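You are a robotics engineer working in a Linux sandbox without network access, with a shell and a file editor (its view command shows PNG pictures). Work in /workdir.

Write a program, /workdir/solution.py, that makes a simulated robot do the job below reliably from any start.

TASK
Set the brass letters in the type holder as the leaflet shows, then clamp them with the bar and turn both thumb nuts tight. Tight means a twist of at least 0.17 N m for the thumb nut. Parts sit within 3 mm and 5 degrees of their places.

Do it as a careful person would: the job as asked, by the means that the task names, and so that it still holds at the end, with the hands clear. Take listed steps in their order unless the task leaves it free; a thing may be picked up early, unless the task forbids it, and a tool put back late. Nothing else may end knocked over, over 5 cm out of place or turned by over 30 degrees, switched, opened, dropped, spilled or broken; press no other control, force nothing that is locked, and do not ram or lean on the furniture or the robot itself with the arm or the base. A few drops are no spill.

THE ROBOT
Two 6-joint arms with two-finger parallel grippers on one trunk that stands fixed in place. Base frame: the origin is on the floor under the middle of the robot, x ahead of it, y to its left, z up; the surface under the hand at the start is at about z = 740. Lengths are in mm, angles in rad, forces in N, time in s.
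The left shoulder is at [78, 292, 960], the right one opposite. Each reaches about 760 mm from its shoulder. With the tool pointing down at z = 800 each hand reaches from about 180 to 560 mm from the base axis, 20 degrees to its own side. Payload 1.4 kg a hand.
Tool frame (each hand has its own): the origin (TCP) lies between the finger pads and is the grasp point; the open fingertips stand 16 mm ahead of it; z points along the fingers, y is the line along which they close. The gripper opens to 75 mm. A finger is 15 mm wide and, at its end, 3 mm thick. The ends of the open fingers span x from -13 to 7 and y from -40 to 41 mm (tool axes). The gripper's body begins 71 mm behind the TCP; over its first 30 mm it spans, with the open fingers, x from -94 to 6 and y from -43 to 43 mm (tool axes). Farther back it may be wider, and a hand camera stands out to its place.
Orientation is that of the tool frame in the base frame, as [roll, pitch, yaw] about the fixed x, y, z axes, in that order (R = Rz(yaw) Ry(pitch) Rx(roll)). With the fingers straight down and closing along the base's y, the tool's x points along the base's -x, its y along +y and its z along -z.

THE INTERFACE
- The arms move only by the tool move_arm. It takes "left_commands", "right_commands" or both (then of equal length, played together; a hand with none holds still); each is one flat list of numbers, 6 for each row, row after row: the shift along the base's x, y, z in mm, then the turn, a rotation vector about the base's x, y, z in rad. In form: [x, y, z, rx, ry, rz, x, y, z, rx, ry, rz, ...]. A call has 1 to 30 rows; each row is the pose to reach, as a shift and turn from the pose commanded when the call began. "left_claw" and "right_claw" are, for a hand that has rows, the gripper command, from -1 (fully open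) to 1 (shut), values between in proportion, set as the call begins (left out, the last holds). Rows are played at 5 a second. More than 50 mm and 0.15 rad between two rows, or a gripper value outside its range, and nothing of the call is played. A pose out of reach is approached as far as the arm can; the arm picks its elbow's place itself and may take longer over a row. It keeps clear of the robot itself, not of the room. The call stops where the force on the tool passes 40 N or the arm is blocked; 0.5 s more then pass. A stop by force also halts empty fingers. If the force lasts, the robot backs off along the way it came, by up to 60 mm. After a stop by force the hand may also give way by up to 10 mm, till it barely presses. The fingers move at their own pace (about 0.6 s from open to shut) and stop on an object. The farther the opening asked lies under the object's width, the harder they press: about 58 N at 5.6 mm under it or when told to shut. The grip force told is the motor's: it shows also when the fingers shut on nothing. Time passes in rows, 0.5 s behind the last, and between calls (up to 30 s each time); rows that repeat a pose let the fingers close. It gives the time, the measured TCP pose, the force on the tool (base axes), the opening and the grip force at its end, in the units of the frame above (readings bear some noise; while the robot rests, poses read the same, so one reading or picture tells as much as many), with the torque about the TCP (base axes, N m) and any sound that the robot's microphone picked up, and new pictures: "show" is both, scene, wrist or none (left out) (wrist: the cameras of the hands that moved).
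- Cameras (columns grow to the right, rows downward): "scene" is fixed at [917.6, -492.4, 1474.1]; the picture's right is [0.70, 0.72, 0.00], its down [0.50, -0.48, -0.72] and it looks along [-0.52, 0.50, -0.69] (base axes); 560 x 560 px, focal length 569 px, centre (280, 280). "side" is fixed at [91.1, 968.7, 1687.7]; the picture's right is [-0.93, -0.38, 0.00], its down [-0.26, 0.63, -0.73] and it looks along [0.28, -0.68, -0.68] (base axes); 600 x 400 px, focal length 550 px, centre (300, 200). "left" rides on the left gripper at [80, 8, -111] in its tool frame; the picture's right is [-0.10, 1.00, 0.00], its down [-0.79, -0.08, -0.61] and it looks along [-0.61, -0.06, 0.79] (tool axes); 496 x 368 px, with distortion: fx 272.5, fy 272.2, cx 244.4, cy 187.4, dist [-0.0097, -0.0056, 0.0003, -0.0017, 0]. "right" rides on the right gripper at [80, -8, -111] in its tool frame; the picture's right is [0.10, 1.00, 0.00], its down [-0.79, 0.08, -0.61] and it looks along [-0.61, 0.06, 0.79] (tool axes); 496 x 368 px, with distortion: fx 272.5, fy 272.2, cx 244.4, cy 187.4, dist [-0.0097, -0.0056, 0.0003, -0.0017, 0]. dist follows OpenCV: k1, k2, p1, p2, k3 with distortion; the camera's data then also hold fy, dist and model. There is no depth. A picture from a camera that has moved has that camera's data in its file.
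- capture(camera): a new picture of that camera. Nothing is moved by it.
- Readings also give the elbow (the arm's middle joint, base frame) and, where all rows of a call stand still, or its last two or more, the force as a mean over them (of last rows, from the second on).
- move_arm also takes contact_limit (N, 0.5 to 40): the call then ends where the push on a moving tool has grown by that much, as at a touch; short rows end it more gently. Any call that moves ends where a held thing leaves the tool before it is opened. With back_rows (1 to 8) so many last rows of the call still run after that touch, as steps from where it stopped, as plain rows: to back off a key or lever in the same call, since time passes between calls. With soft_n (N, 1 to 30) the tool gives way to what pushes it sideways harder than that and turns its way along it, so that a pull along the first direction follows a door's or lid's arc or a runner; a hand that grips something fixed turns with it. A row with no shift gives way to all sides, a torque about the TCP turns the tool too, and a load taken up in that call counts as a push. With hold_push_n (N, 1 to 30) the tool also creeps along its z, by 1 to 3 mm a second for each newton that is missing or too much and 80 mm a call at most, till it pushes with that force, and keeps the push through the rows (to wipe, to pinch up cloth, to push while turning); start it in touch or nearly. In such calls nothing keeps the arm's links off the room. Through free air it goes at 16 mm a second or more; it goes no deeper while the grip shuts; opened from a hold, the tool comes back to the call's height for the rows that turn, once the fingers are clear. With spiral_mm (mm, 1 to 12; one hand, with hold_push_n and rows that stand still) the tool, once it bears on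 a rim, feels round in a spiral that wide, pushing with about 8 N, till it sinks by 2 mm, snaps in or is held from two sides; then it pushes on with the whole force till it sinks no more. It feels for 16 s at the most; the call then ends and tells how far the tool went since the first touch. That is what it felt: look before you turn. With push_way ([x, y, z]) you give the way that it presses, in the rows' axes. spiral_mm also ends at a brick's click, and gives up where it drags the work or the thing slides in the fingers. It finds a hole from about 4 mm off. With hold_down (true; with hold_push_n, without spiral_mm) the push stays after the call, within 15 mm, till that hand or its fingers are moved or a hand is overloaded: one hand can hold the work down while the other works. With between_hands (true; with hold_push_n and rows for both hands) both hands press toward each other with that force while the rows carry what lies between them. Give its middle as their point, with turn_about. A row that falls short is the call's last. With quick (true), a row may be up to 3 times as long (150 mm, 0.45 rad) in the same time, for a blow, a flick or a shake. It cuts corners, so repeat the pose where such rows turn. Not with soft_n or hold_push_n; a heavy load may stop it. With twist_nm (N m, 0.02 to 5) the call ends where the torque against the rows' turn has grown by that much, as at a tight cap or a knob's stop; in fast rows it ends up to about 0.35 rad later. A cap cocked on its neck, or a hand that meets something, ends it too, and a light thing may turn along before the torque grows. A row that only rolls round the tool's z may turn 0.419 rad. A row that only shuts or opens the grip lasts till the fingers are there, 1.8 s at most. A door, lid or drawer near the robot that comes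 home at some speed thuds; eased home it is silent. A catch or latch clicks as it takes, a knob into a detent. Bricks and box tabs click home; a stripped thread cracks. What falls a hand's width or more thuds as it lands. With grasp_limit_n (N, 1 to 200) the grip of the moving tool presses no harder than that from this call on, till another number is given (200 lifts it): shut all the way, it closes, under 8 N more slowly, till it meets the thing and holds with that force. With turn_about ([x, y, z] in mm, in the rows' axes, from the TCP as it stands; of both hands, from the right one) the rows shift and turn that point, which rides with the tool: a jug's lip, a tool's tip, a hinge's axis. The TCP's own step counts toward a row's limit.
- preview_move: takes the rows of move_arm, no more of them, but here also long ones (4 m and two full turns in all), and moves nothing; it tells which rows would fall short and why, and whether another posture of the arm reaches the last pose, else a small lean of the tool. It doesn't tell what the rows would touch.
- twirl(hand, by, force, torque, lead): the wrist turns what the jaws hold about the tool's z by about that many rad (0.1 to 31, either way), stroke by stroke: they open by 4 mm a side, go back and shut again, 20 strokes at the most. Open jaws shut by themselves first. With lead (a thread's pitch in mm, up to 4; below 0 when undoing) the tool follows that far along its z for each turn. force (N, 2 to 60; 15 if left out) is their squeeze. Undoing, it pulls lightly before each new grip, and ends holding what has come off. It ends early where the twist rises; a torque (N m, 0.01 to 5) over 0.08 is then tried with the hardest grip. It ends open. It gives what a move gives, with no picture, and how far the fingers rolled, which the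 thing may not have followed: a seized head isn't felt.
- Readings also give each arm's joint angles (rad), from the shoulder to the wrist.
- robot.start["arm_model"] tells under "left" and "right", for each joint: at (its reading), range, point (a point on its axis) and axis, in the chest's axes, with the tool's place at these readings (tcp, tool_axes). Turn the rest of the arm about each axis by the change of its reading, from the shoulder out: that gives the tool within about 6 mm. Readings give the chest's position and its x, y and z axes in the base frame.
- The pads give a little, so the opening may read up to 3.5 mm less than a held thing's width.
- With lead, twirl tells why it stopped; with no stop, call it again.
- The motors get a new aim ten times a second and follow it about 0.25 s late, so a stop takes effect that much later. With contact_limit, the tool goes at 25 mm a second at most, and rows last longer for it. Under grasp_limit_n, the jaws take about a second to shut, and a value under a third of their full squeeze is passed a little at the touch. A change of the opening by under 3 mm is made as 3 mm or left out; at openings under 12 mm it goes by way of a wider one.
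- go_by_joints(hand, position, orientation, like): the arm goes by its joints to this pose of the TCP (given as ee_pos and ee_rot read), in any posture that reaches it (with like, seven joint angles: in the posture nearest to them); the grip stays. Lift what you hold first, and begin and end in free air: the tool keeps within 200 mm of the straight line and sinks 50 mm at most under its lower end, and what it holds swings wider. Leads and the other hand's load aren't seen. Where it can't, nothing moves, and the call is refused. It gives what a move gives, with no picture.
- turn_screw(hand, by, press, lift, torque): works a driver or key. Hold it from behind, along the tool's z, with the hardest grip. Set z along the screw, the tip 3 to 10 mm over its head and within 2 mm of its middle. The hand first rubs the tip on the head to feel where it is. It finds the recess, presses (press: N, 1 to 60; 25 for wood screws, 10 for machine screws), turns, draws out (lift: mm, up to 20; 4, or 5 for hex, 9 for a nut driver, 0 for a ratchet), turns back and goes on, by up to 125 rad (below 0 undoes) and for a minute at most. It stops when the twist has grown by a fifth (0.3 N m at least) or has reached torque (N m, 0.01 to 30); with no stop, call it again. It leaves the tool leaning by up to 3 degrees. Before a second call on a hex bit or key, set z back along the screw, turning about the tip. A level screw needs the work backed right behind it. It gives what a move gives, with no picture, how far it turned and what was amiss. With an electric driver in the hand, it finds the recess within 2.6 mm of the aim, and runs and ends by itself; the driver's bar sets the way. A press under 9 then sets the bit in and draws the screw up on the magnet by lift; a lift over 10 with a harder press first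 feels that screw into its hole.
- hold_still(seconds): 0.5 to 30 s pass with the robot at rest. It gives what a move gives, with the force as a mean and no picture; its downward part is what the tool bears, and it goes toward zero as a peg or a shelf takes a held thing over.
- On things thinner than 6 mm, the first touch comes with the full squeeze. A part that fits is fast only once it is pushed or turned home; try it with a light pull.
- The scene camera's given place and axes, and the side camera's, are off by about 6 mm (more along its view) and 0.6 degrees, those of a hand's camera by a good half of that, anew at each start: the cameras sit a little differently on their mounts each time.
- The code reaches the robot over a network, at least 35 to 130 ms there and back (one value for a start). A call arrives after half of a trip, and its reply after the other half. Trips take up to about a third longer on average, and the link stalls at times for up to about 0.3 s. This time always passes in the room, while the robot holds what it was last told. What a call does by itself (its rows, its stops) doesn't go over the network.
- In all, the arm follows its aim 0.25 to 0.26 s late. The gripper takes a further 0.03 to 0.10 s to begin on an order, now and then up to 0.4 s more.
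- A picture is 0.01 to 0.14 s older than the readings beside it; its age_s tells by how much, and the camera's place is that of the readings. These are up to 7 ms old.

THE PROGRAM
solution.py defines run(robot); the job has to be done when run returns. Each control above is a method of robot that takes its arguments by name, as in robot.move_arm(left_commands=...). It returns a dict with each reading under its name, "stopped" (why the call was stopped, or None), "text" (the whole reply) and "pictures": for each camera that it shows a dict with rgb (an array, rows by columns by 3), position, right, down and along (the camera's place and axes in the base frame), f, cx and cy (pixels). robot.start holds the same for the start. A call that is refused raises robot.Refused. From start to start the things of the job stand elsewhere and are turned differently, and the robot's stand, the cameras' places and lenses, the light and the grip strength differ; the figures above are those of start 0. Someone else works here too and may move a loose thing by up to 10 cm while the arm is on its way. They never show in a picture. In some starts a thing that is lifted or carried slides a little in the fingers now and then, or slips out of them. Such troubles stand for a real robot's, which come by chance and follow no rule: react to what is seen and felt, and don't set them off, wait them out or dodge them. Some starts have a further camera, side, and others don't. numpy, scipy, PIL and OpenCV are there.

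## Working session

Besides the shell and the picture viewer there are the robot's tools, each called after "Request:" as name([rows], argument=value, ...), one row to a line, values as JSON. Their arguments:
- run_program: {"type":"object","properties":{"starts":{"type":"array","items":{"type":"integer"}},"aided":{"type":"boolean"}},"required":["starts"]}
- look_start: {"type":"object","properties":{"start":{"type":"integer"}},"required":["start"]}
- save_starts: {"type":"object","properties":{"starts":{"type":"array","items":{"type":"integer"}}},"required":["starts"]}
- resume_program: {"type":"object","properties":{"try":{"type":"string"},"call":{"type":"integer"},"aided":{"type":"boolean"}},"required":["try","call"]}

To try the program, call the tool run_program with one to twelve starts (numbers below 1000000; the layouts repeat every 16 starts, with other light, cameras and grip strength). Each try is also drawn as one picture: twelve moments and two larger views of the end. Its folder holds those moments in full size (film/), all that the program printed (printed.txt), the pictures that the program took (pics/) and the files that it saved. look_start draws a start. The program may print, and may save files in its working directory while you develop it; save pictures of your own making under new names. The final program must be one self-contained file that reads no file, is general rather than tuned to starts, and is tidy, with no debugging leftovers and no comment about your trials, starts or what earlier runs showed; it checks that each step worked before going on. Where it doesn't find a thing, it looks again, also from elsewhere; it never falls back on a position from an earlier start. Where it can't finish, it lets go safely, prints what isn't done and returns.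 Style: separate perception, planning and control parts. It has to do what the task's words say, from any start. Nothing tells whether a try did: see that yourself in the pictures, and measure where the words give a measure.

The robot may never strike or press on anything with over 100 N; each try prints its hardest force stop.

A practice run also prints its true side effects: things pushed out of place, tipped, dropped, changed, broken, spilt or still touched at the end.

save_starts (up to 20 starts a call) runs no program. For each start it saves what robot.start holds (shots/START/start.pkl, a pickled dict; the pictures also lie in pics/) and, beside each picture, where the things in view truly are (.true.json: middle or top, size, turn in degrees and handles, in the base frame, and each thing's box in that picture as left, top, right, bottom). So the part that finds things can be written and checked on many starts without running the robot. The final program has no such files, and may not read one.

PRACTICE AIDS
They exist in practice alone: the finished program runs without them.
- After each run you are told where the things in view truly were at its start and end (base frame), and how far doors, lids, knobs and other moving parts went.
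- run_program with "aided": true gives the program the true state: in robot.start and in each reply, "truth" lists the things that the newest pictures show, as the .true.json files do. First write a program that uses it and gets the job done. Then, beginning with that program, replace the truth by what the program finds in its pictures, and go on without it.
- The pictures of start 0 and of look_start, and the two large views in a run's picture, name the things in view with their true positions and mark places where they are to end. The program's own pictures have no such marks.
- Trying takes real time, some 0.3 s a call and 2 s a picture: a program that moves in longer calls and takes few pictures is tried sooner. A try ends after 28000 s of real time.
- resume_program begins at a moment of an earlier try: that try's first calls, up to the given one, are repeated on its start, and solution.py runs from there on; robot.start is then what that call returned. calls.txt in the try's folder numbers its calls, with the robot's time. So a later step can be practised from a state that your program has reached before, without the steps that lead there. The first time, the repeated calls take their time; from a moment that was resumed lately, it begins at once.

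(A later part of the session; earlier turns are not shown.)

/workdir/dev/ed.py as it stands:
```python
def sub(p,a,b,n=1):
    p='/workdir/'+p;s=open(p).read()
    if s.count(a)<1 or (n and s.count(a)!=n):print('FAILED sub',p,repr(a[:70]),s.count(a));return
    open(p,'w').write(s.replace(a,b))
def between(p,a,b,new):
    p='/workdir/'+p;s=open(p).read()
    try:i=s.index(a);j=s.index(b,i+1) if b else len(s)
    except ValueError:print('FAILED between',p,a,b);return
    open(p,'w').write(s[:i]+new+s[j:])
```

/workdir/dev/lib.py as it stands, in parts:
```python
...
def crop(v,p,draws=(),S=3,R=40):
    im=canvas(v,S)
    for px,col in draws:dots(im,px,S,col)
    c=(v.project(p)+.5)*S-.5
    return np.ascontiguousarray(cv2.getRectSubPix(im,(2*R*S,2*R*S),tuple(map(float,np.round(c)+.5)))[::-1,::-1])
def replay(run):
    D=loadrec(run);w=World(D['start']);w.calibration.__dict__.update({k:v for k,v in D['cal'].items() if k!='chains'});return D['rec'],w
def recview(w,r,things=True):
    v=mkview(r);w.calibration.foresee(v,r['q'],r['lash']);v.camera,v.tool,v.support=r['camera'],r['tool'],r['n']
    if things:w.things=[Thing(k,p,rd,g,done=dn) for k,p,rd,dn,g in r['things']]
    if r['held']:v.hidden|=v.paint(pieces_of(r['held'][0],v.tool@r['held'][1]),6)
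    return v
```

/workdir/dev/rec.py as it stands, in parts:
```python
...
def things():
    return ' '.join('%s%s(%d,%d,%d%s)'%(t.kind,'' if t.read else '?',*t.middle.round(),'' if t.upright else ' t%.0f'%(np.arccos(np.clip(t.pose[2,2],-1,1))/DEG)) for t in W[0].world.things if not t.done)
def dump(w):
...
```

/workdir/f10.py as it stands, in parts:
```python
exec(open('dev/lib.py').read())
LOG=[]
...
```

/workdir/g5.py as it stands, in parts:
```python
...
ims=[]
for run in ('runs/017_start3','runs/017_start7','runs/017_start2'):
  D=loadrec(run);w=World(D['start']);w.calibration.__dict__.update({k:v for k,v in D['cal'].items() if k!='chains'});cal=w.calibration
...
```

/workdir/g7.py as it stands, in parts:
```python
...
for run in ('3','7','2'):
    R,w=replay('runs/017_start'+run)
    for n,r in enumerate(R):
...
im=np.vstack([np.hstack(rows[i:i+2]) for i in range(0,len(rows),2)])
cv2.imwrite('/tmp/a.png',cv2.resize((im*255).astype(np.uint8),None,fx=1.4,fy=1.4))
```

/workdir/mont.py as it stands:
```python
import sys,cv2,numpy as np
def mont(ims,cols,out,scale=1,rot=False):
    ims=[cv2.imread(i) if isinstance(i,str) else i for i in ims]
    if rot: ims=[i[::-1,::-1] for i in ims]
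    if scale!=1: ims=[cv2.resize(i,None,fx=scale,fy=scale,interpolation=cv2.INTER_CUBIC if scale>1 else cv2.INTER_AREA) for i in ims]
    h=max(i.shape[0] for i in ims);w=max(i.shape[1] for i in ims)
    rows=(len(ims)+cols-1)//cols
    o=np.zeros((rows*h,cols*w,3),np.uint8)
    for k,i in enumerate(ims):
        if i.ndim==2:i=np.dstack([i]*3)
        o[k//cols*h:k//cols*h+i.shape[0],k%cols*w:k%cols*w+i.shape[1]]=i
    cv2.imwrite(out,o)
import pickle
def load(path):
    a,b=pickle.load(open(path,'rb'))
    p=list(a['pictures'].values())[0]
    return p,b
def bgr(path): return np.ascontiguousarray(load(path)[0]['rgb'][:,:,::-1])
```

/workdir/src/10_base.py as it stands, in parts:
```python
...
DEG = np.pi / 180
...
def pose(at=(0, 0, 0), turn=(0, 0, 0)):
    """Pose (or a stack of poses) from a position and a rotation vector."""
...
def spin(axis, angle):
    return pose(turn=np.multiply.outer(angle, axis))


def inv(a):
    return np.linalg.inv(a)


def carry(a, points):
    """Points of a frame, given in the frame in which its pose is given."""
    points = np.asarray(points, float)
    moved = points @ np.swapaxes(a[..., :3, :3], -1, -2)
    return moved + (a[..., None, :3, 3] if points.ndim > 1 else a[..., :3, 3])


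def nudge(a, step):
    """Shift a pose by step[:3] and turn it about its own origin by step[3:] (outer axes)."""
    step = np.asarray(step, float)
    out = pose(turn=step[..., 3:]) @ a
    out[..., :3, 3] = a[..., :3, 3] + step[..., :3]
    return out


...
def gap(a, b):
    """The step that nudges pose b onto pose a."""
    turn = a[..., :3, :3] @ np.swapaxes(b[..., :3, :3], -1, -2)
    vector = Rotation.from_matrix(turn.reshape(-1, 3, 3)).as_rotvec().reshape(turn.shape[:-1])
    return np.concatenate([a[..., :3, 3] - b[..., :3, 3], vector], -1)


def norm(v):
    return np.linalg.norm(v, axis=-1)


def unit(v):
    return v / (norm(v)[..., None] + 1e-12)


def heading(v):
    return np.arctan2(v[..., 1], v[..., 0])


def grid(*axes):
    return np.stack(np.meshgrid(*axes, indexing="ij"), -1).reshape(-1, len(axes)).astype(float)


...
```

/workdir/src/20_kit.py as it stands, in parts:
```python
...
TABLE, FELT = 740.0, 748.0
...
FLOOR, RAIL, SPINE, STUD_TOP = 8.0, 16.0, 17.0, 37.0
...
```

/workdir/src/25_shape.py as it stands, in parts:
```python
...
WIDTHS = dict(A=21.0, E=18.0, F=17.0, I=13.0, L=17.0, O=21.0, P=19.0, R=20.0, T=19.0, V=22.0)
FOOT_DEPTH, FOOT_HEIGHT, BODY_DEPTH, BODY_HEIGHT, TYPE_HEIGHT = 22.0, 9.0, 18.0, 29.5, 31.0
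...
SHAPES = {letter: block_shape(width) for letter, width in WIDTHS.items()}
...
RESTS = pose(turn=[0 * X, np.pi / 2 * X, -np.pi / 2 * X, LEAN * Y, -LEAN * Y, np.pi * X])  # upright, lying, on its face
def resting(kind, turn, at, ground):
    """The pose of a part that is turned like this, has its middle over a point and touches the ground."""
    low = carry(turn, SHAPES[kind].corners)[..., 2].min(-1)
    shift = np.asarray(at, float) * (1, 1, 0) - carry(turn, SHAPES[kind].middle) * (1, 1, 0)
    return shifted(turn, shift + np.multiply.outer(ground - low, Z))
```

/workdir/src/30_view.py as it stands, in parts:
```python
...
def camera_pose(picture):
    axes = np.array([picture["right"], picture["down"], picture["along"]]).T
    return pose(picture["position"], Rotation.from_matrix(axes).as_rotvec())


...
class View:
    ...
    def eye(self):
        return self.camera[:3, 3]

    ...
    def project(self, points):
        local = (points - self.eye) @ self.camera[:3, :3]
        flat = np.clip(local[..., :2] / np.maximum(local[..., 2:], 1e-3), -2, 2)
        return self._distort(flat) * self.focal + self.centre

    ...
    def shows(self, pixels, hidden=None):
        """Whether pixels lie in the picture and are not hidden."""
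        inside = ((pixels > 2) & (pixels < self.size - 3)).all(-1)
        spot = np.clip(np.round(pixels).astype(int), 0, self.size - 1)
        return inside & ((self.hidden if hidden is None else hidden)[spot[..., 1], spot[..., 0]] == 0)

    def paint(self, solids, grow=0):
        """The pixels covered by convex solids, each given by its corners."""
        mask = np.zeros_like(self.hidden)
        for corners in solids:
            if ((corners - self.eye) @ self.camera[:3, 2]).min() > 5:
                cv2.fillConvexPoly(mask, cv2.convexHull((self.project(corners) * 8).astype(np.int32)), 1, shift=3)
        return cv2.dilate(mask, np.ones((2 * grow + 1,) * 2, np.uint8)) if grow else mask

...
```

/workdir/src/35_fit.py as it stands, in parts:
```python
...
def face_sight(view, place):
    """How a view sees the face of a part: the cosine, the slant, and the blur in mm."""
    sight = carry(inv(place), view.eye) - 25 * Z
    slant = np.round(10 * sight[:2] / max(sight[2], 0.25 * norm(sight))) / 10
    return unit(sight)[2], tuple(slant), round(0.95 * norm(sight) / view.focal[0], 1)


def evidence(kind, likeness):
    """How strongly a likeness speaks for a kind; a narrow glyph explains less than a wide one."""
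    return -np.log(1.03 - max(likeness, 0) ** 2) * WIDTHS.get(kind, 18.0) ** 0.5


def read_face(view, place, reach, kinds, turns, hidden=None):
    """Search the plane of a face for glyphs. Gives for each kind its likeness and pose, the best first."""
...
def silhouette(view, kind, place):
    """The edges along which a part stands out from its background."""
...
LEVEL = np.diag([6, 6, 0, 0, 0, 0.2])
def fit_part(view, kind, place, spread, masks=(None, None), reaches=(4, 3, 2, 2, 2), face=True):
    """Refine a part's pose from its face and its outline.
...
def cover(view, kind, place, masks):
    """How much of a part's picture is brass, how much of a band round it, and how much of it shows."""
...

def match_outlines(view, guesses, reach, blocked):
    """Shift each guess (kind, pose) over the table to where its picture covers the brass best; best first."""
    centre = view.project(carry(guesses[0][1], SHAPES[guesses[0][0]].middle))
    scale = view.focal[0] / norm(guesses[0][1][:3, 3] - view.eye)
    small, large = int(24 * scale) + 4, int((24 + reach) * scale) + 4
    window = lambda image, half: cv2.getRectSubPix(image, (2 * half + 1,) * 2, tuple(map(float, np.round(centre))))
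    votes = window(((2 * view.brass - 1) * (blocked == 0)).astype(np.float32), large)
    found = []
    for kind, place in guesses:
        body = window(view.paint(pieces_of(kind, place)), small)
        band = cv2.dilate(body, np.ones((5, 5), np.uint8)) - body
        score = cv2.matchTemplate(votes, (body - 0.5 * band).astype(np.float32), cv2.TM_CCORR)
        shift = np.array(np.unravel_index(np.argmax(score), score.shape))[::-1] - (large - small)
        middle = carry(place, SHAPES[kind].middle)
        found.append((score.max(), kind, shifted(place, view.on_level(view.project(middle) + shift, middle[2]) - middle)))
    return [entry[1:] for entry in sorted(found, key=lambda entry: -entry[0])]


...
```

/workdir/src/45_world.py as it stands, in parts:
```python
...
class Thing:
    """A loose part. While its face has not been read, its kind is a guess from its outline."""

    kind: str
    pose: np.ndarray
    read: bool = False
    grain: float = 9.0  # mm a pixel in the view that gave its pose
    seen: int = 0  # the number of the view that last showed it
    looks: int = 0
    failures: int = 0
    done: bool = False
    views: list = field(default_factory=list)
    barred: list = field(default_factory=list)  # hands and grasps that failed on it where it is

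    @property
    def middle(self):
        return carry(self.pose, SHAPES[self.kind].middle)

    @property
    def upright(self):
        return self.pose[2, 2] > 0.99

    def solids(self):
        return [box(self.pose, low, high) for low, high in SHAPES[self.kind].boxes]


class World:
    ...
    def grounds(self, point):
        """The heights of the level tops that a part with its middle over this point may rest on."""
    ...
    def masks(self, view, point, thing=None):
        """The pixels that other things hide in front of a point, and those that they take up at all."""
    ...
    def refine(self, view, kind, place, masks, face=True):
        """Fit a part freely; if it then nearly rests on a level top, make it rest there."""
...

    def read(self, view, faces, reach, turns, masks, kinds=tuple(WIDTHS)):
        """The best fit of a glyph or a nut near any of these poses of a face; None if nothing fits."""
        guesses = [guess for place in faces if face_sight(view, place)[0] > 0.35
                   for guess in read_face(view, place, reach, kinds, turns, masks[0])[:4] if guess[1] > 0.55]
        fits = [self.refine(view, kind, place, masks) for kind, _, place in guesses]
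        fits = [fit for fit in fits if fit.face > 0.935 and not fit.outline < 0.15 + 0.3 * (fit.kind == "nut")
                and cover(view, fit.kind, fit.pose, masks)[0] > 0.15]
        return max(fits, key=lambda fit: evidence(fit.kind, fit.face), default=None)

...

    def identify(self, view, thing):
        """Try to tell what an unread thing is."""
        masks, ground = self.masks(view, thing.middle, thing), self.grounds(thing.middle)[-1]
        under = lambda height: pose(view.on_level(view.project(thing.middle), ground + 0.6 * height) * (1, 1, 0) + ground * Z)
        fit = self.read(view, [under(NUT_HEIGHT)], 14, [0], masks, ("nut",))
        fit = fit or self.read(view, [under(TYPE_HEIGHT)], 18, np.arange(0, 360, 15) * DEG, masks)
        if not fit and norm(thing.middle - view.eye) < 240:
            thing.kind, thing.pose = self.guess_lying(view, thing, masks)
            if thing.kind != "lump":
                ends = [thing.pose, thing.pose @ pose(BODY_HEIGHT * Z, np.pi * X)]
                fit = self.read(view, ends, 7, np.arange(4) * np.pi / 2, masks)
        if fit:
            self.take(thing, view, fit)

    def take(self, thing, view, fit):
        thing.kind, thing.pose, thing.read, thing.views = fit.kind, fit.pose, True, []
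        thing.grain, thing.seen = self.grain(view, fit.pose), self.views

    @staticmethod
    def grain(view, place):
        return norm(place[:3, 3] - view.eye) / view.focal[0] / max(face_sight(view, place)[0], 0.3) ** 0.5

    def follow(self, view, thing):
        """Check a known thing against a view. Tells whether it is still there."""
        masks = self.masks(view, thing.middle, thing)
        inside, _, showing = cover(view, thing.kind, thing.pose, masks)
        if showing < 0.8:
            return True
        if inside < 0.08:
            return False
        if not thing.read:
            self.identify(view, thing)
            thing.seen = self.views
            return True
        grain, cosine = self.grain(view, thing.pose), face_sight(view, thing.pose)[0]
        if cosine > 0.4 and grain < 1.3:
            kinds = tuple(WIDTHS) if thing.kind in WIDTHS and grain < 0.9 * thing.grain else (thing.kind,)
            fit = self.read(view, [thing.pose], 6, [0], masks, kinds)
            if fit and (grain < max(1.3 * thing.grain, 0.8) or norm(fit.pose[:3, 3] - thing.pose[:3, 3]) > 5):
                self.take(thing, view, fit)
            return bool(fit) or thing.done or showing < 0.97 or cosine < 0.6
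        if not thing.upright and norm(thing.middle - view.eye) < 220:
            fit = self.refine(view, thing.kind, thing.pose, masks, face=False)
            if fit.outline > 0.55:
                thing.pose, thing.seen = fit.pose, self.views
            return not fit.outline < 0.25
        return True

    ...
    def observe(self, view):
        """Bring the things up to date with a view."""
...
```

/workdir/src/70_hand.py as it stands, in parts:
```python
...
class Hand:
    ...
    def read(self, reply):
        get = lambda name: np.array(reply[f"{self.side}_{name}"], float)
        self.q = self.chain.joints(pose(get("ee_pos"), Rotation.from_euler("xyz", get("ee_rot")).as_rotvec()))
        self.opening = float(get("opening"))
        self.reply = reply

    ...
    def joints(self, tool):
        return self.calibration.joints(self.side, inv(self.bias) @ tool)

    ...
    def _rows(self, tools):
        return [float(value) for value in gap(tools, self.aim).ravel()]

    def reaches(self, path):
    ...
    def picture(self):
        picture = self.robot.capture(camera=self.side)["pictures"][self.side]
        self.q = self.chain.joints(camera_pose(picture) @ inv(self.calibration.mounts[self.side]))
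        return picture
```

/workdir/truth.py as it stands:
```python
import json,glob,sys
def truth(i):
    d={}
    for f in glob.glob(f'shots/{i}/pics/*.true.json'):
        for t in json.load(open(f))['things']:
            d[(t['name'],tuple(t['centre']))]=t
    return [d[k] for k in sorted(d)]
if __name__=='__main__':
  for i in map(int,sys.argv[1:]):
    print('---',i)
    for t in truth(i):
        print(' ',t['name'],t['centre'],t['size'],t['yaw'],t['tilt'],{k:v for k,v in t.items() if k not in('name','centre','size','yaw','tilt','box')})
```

```bash
cd /workdir
cat > /tmp/e.py <<'EOF'
import sys;sys.path.insert(0,'/workdir/dev')
from ed import *
H='src/70_hand.py'
sub(H,'''        return [float(value) for value in gap(tools, self.aim).ravel()]
''','''        rows, last = gap(tools, self.aim), 0 * Z
        for row in rows:  # a turn goes on beyond half a circle without a jump
            last = row[3:] = min(row[3:], row[3:] - 2 * np.pi * unit(row[3:]), key=lambda turn: norm(turn - last))
        return [float(value) for value in rows.ravel()]
''')
sub(H,'''        picture = self.robot.capture(camera=self.side)["pictures"][self.side]
        self.q = self.chain.joints(camera_pose(picture) @ inv(self.calibration.mounts[self.side]))
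        return picture
''','''        return self.robot.capture(camera=self.side)["pictures"][self.side]
''')
W='src/45_world.py'
sub(W,'''    read: bool = False
''','''    read: bool = False
    sure: bool = False  # its face was read in a close and clear view
''')
sub(W,'''    failures: int = 0
''','')
between(W,'    def read(self, view, faces','    def identify(','''    def read(self, view, faces, reach, turns, masks, kinds=tuple(WIDTHS), least=0.935):
        """The best fit of a glyph or a nut near any of these poses of a face; None if nothing fits."""
        guesses = [guess for place in faces if face_sight(view, place)[0] > 0.35
                   for guess in read_face(view, place, reach, kinds, turns, masks[0])[:4] if guess[1] > 0.55]
        fits = [self.refine(view, kind, place, masks) for kind, _, place in guesses]
        backed = lambda fit: fit.outline > 0.7 and fit.kind != "nut" and self.grain(view, fit.pose) < 1.25
        fits = [fit for fit in fits if fit.face > least - 0.04 * backed(fit)
                and not fit.outline < 0.15 + 0.3 * (fit.kind == "nut") and cover(view, fit.kind, fit.pose, masks)[0] > 0.15]
        return max(fits, key=lambda fit: evidence(fit.kind, fit.face), default=None)

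    def guess(self, view, thing, masks):
        """The lying block or tilted nut whose outline agrees best with all close views of a thing."""
        ground = self.grounds(thing.middle)[-1]
        laid = lambda kind, rest, yaws, z=ground: [
            (kind, place) for place in resting(kind, spin(Z, np.multiply(yaws, DEG)) @ rest, thing.middle, z)]
        lying = [guess for kind in "ILTV" for rest in RESTS[[1, 3]] for guess in laid(kind, rest, range(0, 360, 15))]
        on_face = [guess for kind in "ILTV" for guess in laid(kind, RESTS[5], range(0, 180, 20))]
        nuts = laid("nut", RESTS[0], [0]) + laid("nut", RESTS[1], range(0, 180, 20))
        nuts += [guess for tilt in (22, 38) for guess in laid("nut", spin(X, tilt * DEG), range(0, 360, 30), TABLE)]
        guesses = [(thing.kind, thing.pose)] * (thing.kind != "lump") + match_outlines(view, lying, 14, masks[1])[:7]
        flip = lambda kind, place: nudge(place @ pose(SHAPES[kind].middle), np.pi * np.eye(6)[5]) @ pose(-SHAPES[kind].middle)
        guesses += [(kind, flip(kind, place)) for kind, place in guesses[:4]]
        guesses += match_outlines(view, on_face, 14, masks[1])[:2] + match_outlines(view, nuts, 14, masks[1])[:5]
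        thing.views = thing.views[-3:] + [view]
        all_masks, scored = [self.masks(seen, thing.middle, thing) for seen in thing.views], []
        for kind, place in guesses:
            scores = []
            for seen, seen_masks in zip(thing.views, all_masks):
                fit = fit_part(seen, kind, place, LEVEL, seen_masks, (4, 2, 2), face=False)
                inside, round_it, _ = cover(seen, kind, fit.pose, seen_masks)
                scores.append((np.nan_to_num(fit.outline) + inside - round_it) / 2)
                place = fit.pose
            scored.append((np.mean(scores), kind, place))
        return sorted(scored, key=lambda entry: -entry[0])

''')
between(W,'        if not fit and norm(thing.middle - view.eye) < 240:','    @staticmethod\n    def grain','''        if not fit and norm(thing.middle - view.eye) < 240:
            guesses = self.guess(view, thing, masks)
            ends = [place @ end for _, kind, place in guesses[:4] if kind != "nut" and abs(place[2, 2]) < 0.5
                    for end in (np.eye(4), pose(BODY_HEIGHT * Z, np.pi * X))]
            fit = self.read(view, ends, 8, np.arange(4) * np.pi / 2, masks)
            nuts = [place for _, kind, place in guesses[:3] if kind == "nut"]
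            fit = fit or self.read(view, nuts, 6, [0], masks, ("nut",))
            score, thing.kind, thing.pose = guesses[0]
            if score < 0.5:
                thing.kind, thing.pose = "lump", resting("lump", RESTS[0], thing.middle, ground)
        if fit:
            self.take(thing, view, fit)

    def take(self, thing, view, fit):
        thing.kind, thing.pose, thing.read, thing.views = fit.kind, fit.pose, True, []
        thing.grain, thing.seen = self.grain(view, fit.pose), self.views
        thing.sure |= thing.grain < 1.1 and fit.face > 0.96

''')
between(W,'        if not thing.read:\n            self.identify','        if not thing.upright and','''        if thing.done:
            return True
        if not thing.read:
            self.identify(view, thing)
            thing.seen = self.views
            return True
        grain, cosine = self.grain(view, thing.pose), face_sight(view, thing.pose)[0]
        if cosine > 0.4 and grain < 1.3:
            kinds = (thing.kind,) if thing.sure or thing.kind == "nut" or grain > 1.1 * thing.grain else tuple(WIDTHS)
            fit = self.read(view, [thing.pose], 6, [0], masks, kinds, 0.85 if thing.sure else 0.935)
            if fit and (grain < max(1.3 * thing.grain, 0.8) or norm(fit.pose[:3, 3] - thing.pose[:3, 3]) > 5):
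                self.take(thing, view, fit)
            return bool(fit) or showing < 0.97 or cosine < 0.6
''')
EOF
python /tmp/e.py; sed -n '/def identify/,/def discover/p' src/45_world.py
```

```text
    def identify(self, view, thing):
        """Try to tell what an unread thing is."""
        masks, ground = self.masks(view, thing.middle, thing), self.grounds(thing.middle)[-1]
        under = lambda height: pose(view.on_level(view.project(thing.middle), ground + 0.6 * height) * (1, 1, 0) + ground * Z)
        fit = self.read(view, [under(NUT_HEIGHT)], 14, [0], masks, ("nut",))
        fit = fit or self.read(view, [under(TYPE_HEIGHT)], 18, np.arange(0, 360, 15) * DEG, masks)
        if not fit and norm(thing.middle - view.eye) < 240:
            guesses = self.guess(view, thing, masks)
            ends = [place @ end for _, kind, place in guesses[:4] if kind != "nut" and abs(place[2, 2]) < 0.5
                    for end in (np.eye(4), pose(BODY_HEIGHT * Z, np.pi * X))]
            fit = self.read(view, ends, 8, np.arange(4) * np.pi / 2, masks)
            nuts = [place for _, kind, place in guesses[:3] if kind == "nut"]
            fit = fit or self.read(view, nuts, 6, [0], masks, ("nut",))
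            score, thing.kind, thing.pose = guesses[0]
            if score < 0.5:
                thing.kind, thing.pose = "lump", resting("lump", RESTS[0], thing.middle, ground)
        if fit:
            self.take(thing, view, fit)

    def take(self, thing, view, fit):
        thing.kind, thing.pose, thing.read, thing.views = fit.kind, fit.pose, True, []
        thing.grain, thing.seen = self.grain(view, fit.pose), self.views
        thing.sure |= thing.grain < 1.1 and fit.face > 0.96

    @staticmethod
    def grain(view, place):
        return norm(place[:3, 3] - view.eye) / view.focal[0] / max(face_sight(view, place)[0], 0.3) ** 0.5

    def follow(self, view, thing):
        """Check a known thing against a view. Tells whether it is still there."""
        masks = self.masks(view, thing.middle, thing)
        inside, _, showing = cover(view, thing.kind, thing.pose, masks)
        if showing < 0.8:
            return True
        if inside < 0.08:
            return False
        if thing.done:
            return True
        if not thing.read:
            self.identify(view, thing)
            thing.seen = self.views
            return True
        grain, cosine = self.grain(view, thing.pose), face_sight(view, thing.pose)[0]
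        if cosine > 0.4 and grain < 1.3:
            kinds = (thing.kind,) if thing.sure or thing.kind == "nut" or grain > 1.1 * thing.grain else tuple(WIDTHS)
            fit = self.read(view, [thing.pose], 6, [0], masks, kinds, 0.85 if thing.sure else 0.935)
            if fit and (grain < max(1.3 * thing.grain, 0.8) or norm(fit.pose[:3, 3] - thing.pose[:3, 3]) > 5):
                self.take(thing, view, fit)
            return bool(fit) or showing < 0.97 or cosine < 0.6
        if not thing.upright and norm(thing.middle - view.eye) < 220:
            fit = self.refine(view, thing.kind, thing.pose, masks, face=False)
            if fit.outline > 0.55:
                thing.pose, thing.seen = fit.pose, self.views
            return not fit.outline < 0.25
        return True

    def discover(self, view):
```

```bash
cd /workdir && cat > /tmp/e.py <<'EOF'
import sys;sys.path.insert(0,'/workdir/dev')
from ed import *
sub('src/35_fit.py','''def match_outlines(''','''def agreement(view, fit, masks):
    """How well the brass in a view agrees with a fit; a block's face is to be mostly dark."""
    face, glaring = 0 * view.hidden, 0.0
    if fit.kind in WIDTHS and face_sight(view, fit.pose)[0] > 0.15:
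        face = view.paint([carry(fit.pose, grid([-9, 9], np.multiply([-0.5, 0.5], WIDTHS[fit.kind]), [BODY_HEIGHT]))])
        shown = face > masks[0]
        glaring = max(view.brass[shown].sum() / (shown.sum() + 30) - 0.65, 0)
    inside, round_it, _ = cover(view, fit.kind, fit.pose, (masks[0] | face, masks[1]))
    return (np.nan_to_num(fit.outline) + inside - round_it - glaring) / 2


def match_outlines(''')
sub('src/45_world.py','''                inside, round_it, _ = cover(seen, kind, fit.pose, seen_masks)
                scores.append((np.nan_to_num(fit.outline) + inside - round_it) / 2)
''','''                scores.append(agreement(seen, fit, seen_masks))
''')
EOF
python /tmp/e.py; cat > g8.py <<'EOF'
exec(open('dev/lib.py').read())
def show(w):return ' '.join('%s%s(%d,%d,%d%s)'%(t.kind,'!' if t.sure else '' if t.read else '?',*t.middle.round(),'' if t.upright else ' t%.0f y%.0f'%(np.arccos(np.clip(t.pose[2,2],-1,1))/DEG,heading(t.pose[:3,2])/DEG)) for t in w.things if not (t.read and t.upright) or t.middle[2]>764 or t.kind=='nut')
for run in sys.argv[1:]:
    R,w=replay('runs/'+run);t0=time.time();last=''
    w.things=[Thing(k,p,True) for k,p,*_ in R[-1]['things'] if k=='bar']
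    for n,r in enumerate(R):
        if r['tag']:break
        if n<14 or 'camera' not in r:continue
        v=recview(w,r,False);w.observe(v)
        s=show(w)
        if s!=last:print(run,n,s)
        last=s
    print(len(w.things),sum(t.sure for t in w.things),time.time()-t0)
EOF
export OMP_NUM_THREADS=1; python g8.py 017_start3 017_start7 > /tmp/o1 & python g8.py 017_start2 > /tmp/o2; wait; cat /tmp/o1 /tmp/o2
```

```text
017_start3 16 lump?(305,124,753)
017_start3 17 lump?(305,124,753) lump?(379,353,761)
017_start3 18 lump?(305,124,753)
017_start3 21 lump?(305,124,753) lump?(282,338,761)
017_start3 22 I?(306,120,750 t96 y91) lump?(282,338,761)
017_start3 24 I?(306,121,750 t96 y-87) lump?(282,338,761)
017_start3 25 I?(306,121,750 t96 y-88) lump?(282,338,761)
017_start3 26 I?(306,121,750 t96 y-88) lump?(282,338,761) nut(252,-301,753)
017_start3 28 I?(306,121,750 t96 y-88) lump?(282,338,761) nut(251,-302,753) lump?(240,-431,753)
017_start3 30 I?(306,121,750 t96 y-88) lump?(282,338,761) nut(250,-301,753) lump?(240,-431,753) lump?(459,-319,761)
017_start3 32 I?(306,121,750 t96 y-88) lump?(282,338,761) nut(250,-301,753) lump?(240,-431,753) nut!(457,-315,758 t11 y170)
017_start3 34 I?(306,121,750 t96 y-88) lump?(282,338,761) nut(250,-301,753) lump?(240,-431,753) nut?(461,-315,749 t22 y-146)
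017_start3 35 I?(306,121,750 t96 y-88) lump?(282,338,761) nut!(250,-301,753) nut?(461,-315,749 t22 y-146)
017_start3 36 I?(306,121,750 t96 y-88) lump?(282,338,761) nut!(250,-301,753) nut!(459,-309,763)
19 14 19.29542636871338
017_start7 16 lump?(403,245,761) lump?(222,367,753)
017_start7 17 lump?(403,245,761) lump?(222,367,753) lump?(467,384,761)
017_start7 18 lump?(222,367,753)
017_start7 19 lump?(222,367,753) lump?(577,307,753)
017_start7 22 lump?(222,367,753) T?(581,306,750 t90 y20)
017_start7 23 V?(223,369,750 t96 y-179) T?(581,306,750 t90 y20)
017_start7 24 V?(223,369,750 t96 y-179) T?(580,309,750 t90 y20)
017_start7 25 V?(223,370,750 t96 y179) T?(580,309,750 t90 y20)
017_start7 26 V?(223,370,750 t96 y179) T?(580,310,750 t90 y20)
017_start7 27 V?(223,369,750 t96 y179) T?(580,310,750 t90 y20)
017_start7 30 V?(223,369,750 t96 y179) T?(580,310,750 t90 y20) nut(448,-260,753)
017_start7 33 V?(223,369,750 t96 y179) T?(580,310,750 t90 y20) nut(448,-260,753) nut(538,-281,753)
017_start7 34 V?(223,369,750 t96 y179) T?(580,310,750 t90 y20) nut(448,-260,753) nut!(538,-281,753)
19 12 18.534692525863647
017_start2 14 V?(472,144,751 t90 y-81) lump?(575,276,761)
017_start2 19 V?(472,144,751 t90 y-81) lump?(575,276,761) lump?(586,427,753)
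017_start2 20 V?(472,144,751 t90 y-81) lump?(586,427,753)
017_start2 23 I(474,145,747 t90 y-82) lump?(586,427,753)
017_start2 24 I(474,145,747 t90 y-82) T?(588,428,750 t96 y120)
017_start2 26 I(474,145,747 t90 y-82) V?(589,428,751 t90 y124)
017_start2 28 I(474,145,747 t90 y-82) A(589,428,751 t90 y123)
017_start2 31 I(474,145,747 t90 y-82) A(589,428,751 t90 y123) nut(550,-267,753)
017_start2 32 I(474,145,747 t90 y-82) A(589,428,751 t90 y123) nut(550,-267,753) lump?(527,-439,753)
017_start2 33 I(474,145,747 t90 y-82) A(589,428,751 t90 y123) nut(550,-267,753) lump?(396,-191,761)
017_start2 34 I(474,145,747 t90 y-82) A(589,428,751 t90 y123) nut(549,-267,753) lump?(396,-191,761) lump?(642,-251,761)
017_start2 36 I(474,145,747 t90 y-82) A(589,428,751 t90 y123) nut(549,-267,753) lump?(396,-191,761) lump?(642,-251,761) lump?(439,-388,761)
017_start2 37 I(474,145,747 t90 y-82) A(589,428,751 t90 y123) nut(549,-267,753) lump?(396,-191,761) nut?(648,-249,751 t38 y1) lump?(439,-388,761)
017_start2 38 I(474,145,747 t90 y-82) A(589,428,751 t90 y123) nut(549,-267,753) lump?(396,-191,761) nut?(648,-248,751 t38 y-1) lump?(439,-388,761)
017_start2 39 I(474,145,747 t90 y-82) A(589,428,751 t90 y123) nut(549,-267,753) lump?(396,-191,761) nut?(649,-247,751 t38 y1) lump?(439,-388,761)
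20 6 30.597842693328857
```

```bash
cd /workdir && cat > g6.py <<'EOF'
exec(open('dev/lib.py').read())
ims=[]
for run,n,near in (('3',30,(459,-312,753)),('3',31,(459,-312,753)),('3',32,(459,-312,753)),('3',34,(459,-312,753)),('3',35,(459,-312,753)),('3',36,(459,-312,753)),('3',21,(282,338,761)),('2',33,(396,-191,761)),('2',36,(439,-388,761)),('2',37,(648,-249,751))):
    R,w=replay('runs/017_start'+run);v=recview(w,R[n]);p=np.array(near,float)
    im=crop(v,p,[(v.project(p[None]),(0,255,0))],S=3,R=46);cv2.putText(im,'%s #%d %s'%(run,n,(v.eye-p).round()),(2,14),0,.5,(0,255,0));ims.append(im)
while len(ims)%5:ims.append(0*ims[0])
cv2.imwrite('/tmp/a.png',np.vstack([np.hstack(ims[i:i+5]) for i in range(0,len(ims),5)]))
R,w=replay('runs/017_start3');v=recview(w,R[25]);t=min(w.things,key=lambda t:norm(t.middle[:2]-(306,121)));masks=w.masks(v,t.middle,t)
place=resting('I',spin(Z,-88*DEG)@RESTS[3],(306,121,0),TABLE);print(place[:3,2],face_sight(v,place))
for k,l,p in read_face(v,place,8,tuple(WIDTHS),np.arange(4)*np.pi/2,masks[0])[:3]:
    f=w.refine(v,k,p,masks);print('    ',k,'%.2f'%l,'face %.3f outline %.2f'%(f.face,f.outline),np.array(cover(v,k,f.pose,masks)),gap(f.pose,p)*[1,1,1,57,57,57])
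EOF
OMP_NUM_THREADS=1 python g6.py
```

```text
[ 0.03 -0.99 -0.1 ] (np.float64(0.5957876480967083), (np.float64(-1.3), np.float64(-0.3)), np.float64(0.8))
     L 0.56 face 0.534 outline 0.30 [0.58 0.15 1.  ] [-2.31 -3.57  5.23  0.02  0.01  2.38]
     T 0.45 face 0.465 outline 0.31 [0.58 0.02 1.  ] [-3.67  0.01  0.    0.01  0.    6.79]
     I 0.48 face 0.563 outline 0.55 [0.83 0.04 1.  ] [ 1.2   0.17  0.01  0.01 -0.01 -2.15]
```

View /tmp/a.png

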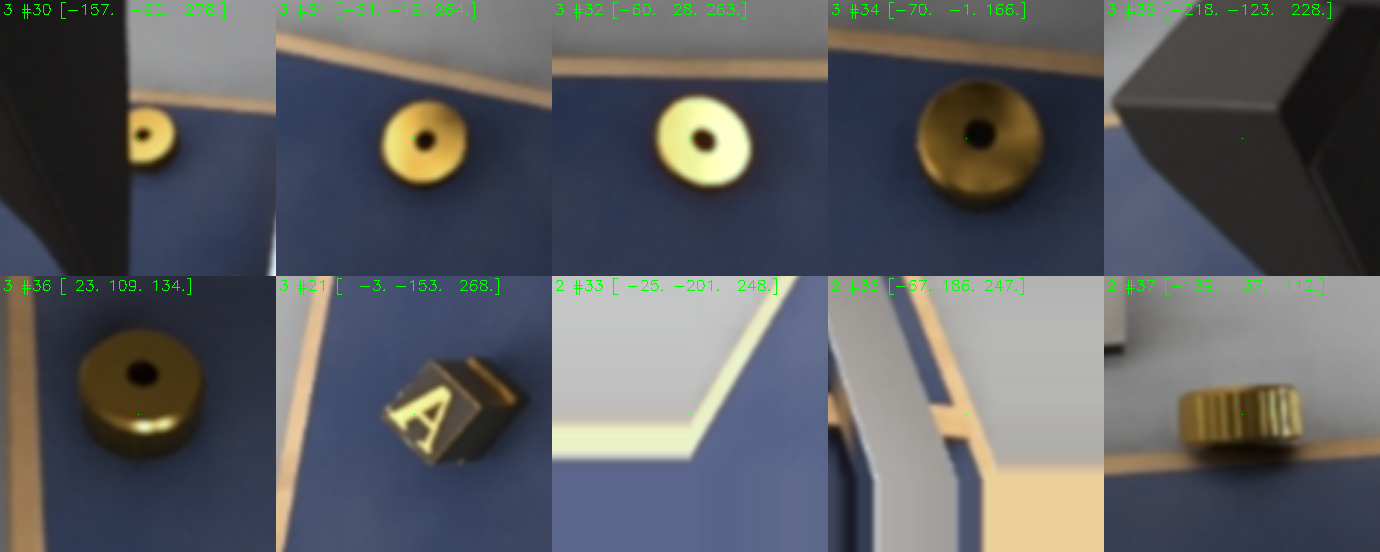

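```bash
cd /workdir && cat > g9.py <<'EOF'
exec(open('dev/lib.py').read())
ims=[]
for run in ('017_start3','017_start7','017_start2'):
    R,w=replay('runs/'+run)
    n0=max(i for i,r in enumerate(R) if not r['tag'])+1
    P=[carry(p,[0,0,5]) for k,p,*_ in R[n0]['things'] if k=='nut']
    for p in P:
        C=[]
        for n,r in enumerate(R):
            if 'camera' not in r:continue
            e=r['camera'][:3,3]
            if norm(e-p)>300:continue
            v=recview(w,r,False)
            if v.shows(v.project(p+grid([-14,14],[-14,14],[0]))).all():C.append((norm(e-p)*(.5+unit(e-p)[2]),n,v))
        for _,n,v in sorted(C,key=lambda c:c[0])[:4]:
            s=norm(v.eye-p)/272
            im=crop(v,p,[(v.project(silhouette(v,'nut',pose((*p[:2],748))).points),(0,255,0))],S=6,R=int(26/s));im=cv2.resize(im,(230,230));cv2.putText(im,'%s #%d %s'%(run[-1],n,(v.eye-p).round()),(2,14),0,.45,(0,255,0));ims.append(im)
while len(ims)%6:ims.append(0*ims[0])
cv2.imwrite('/tmp/a.png',np.vstack([np.hstack(ims[i:i+6]) for i in range(0,len(ims),6)]))
EOF
OMP_NUM_THREADS=1 python g9.py
```

```text
(no output)
```

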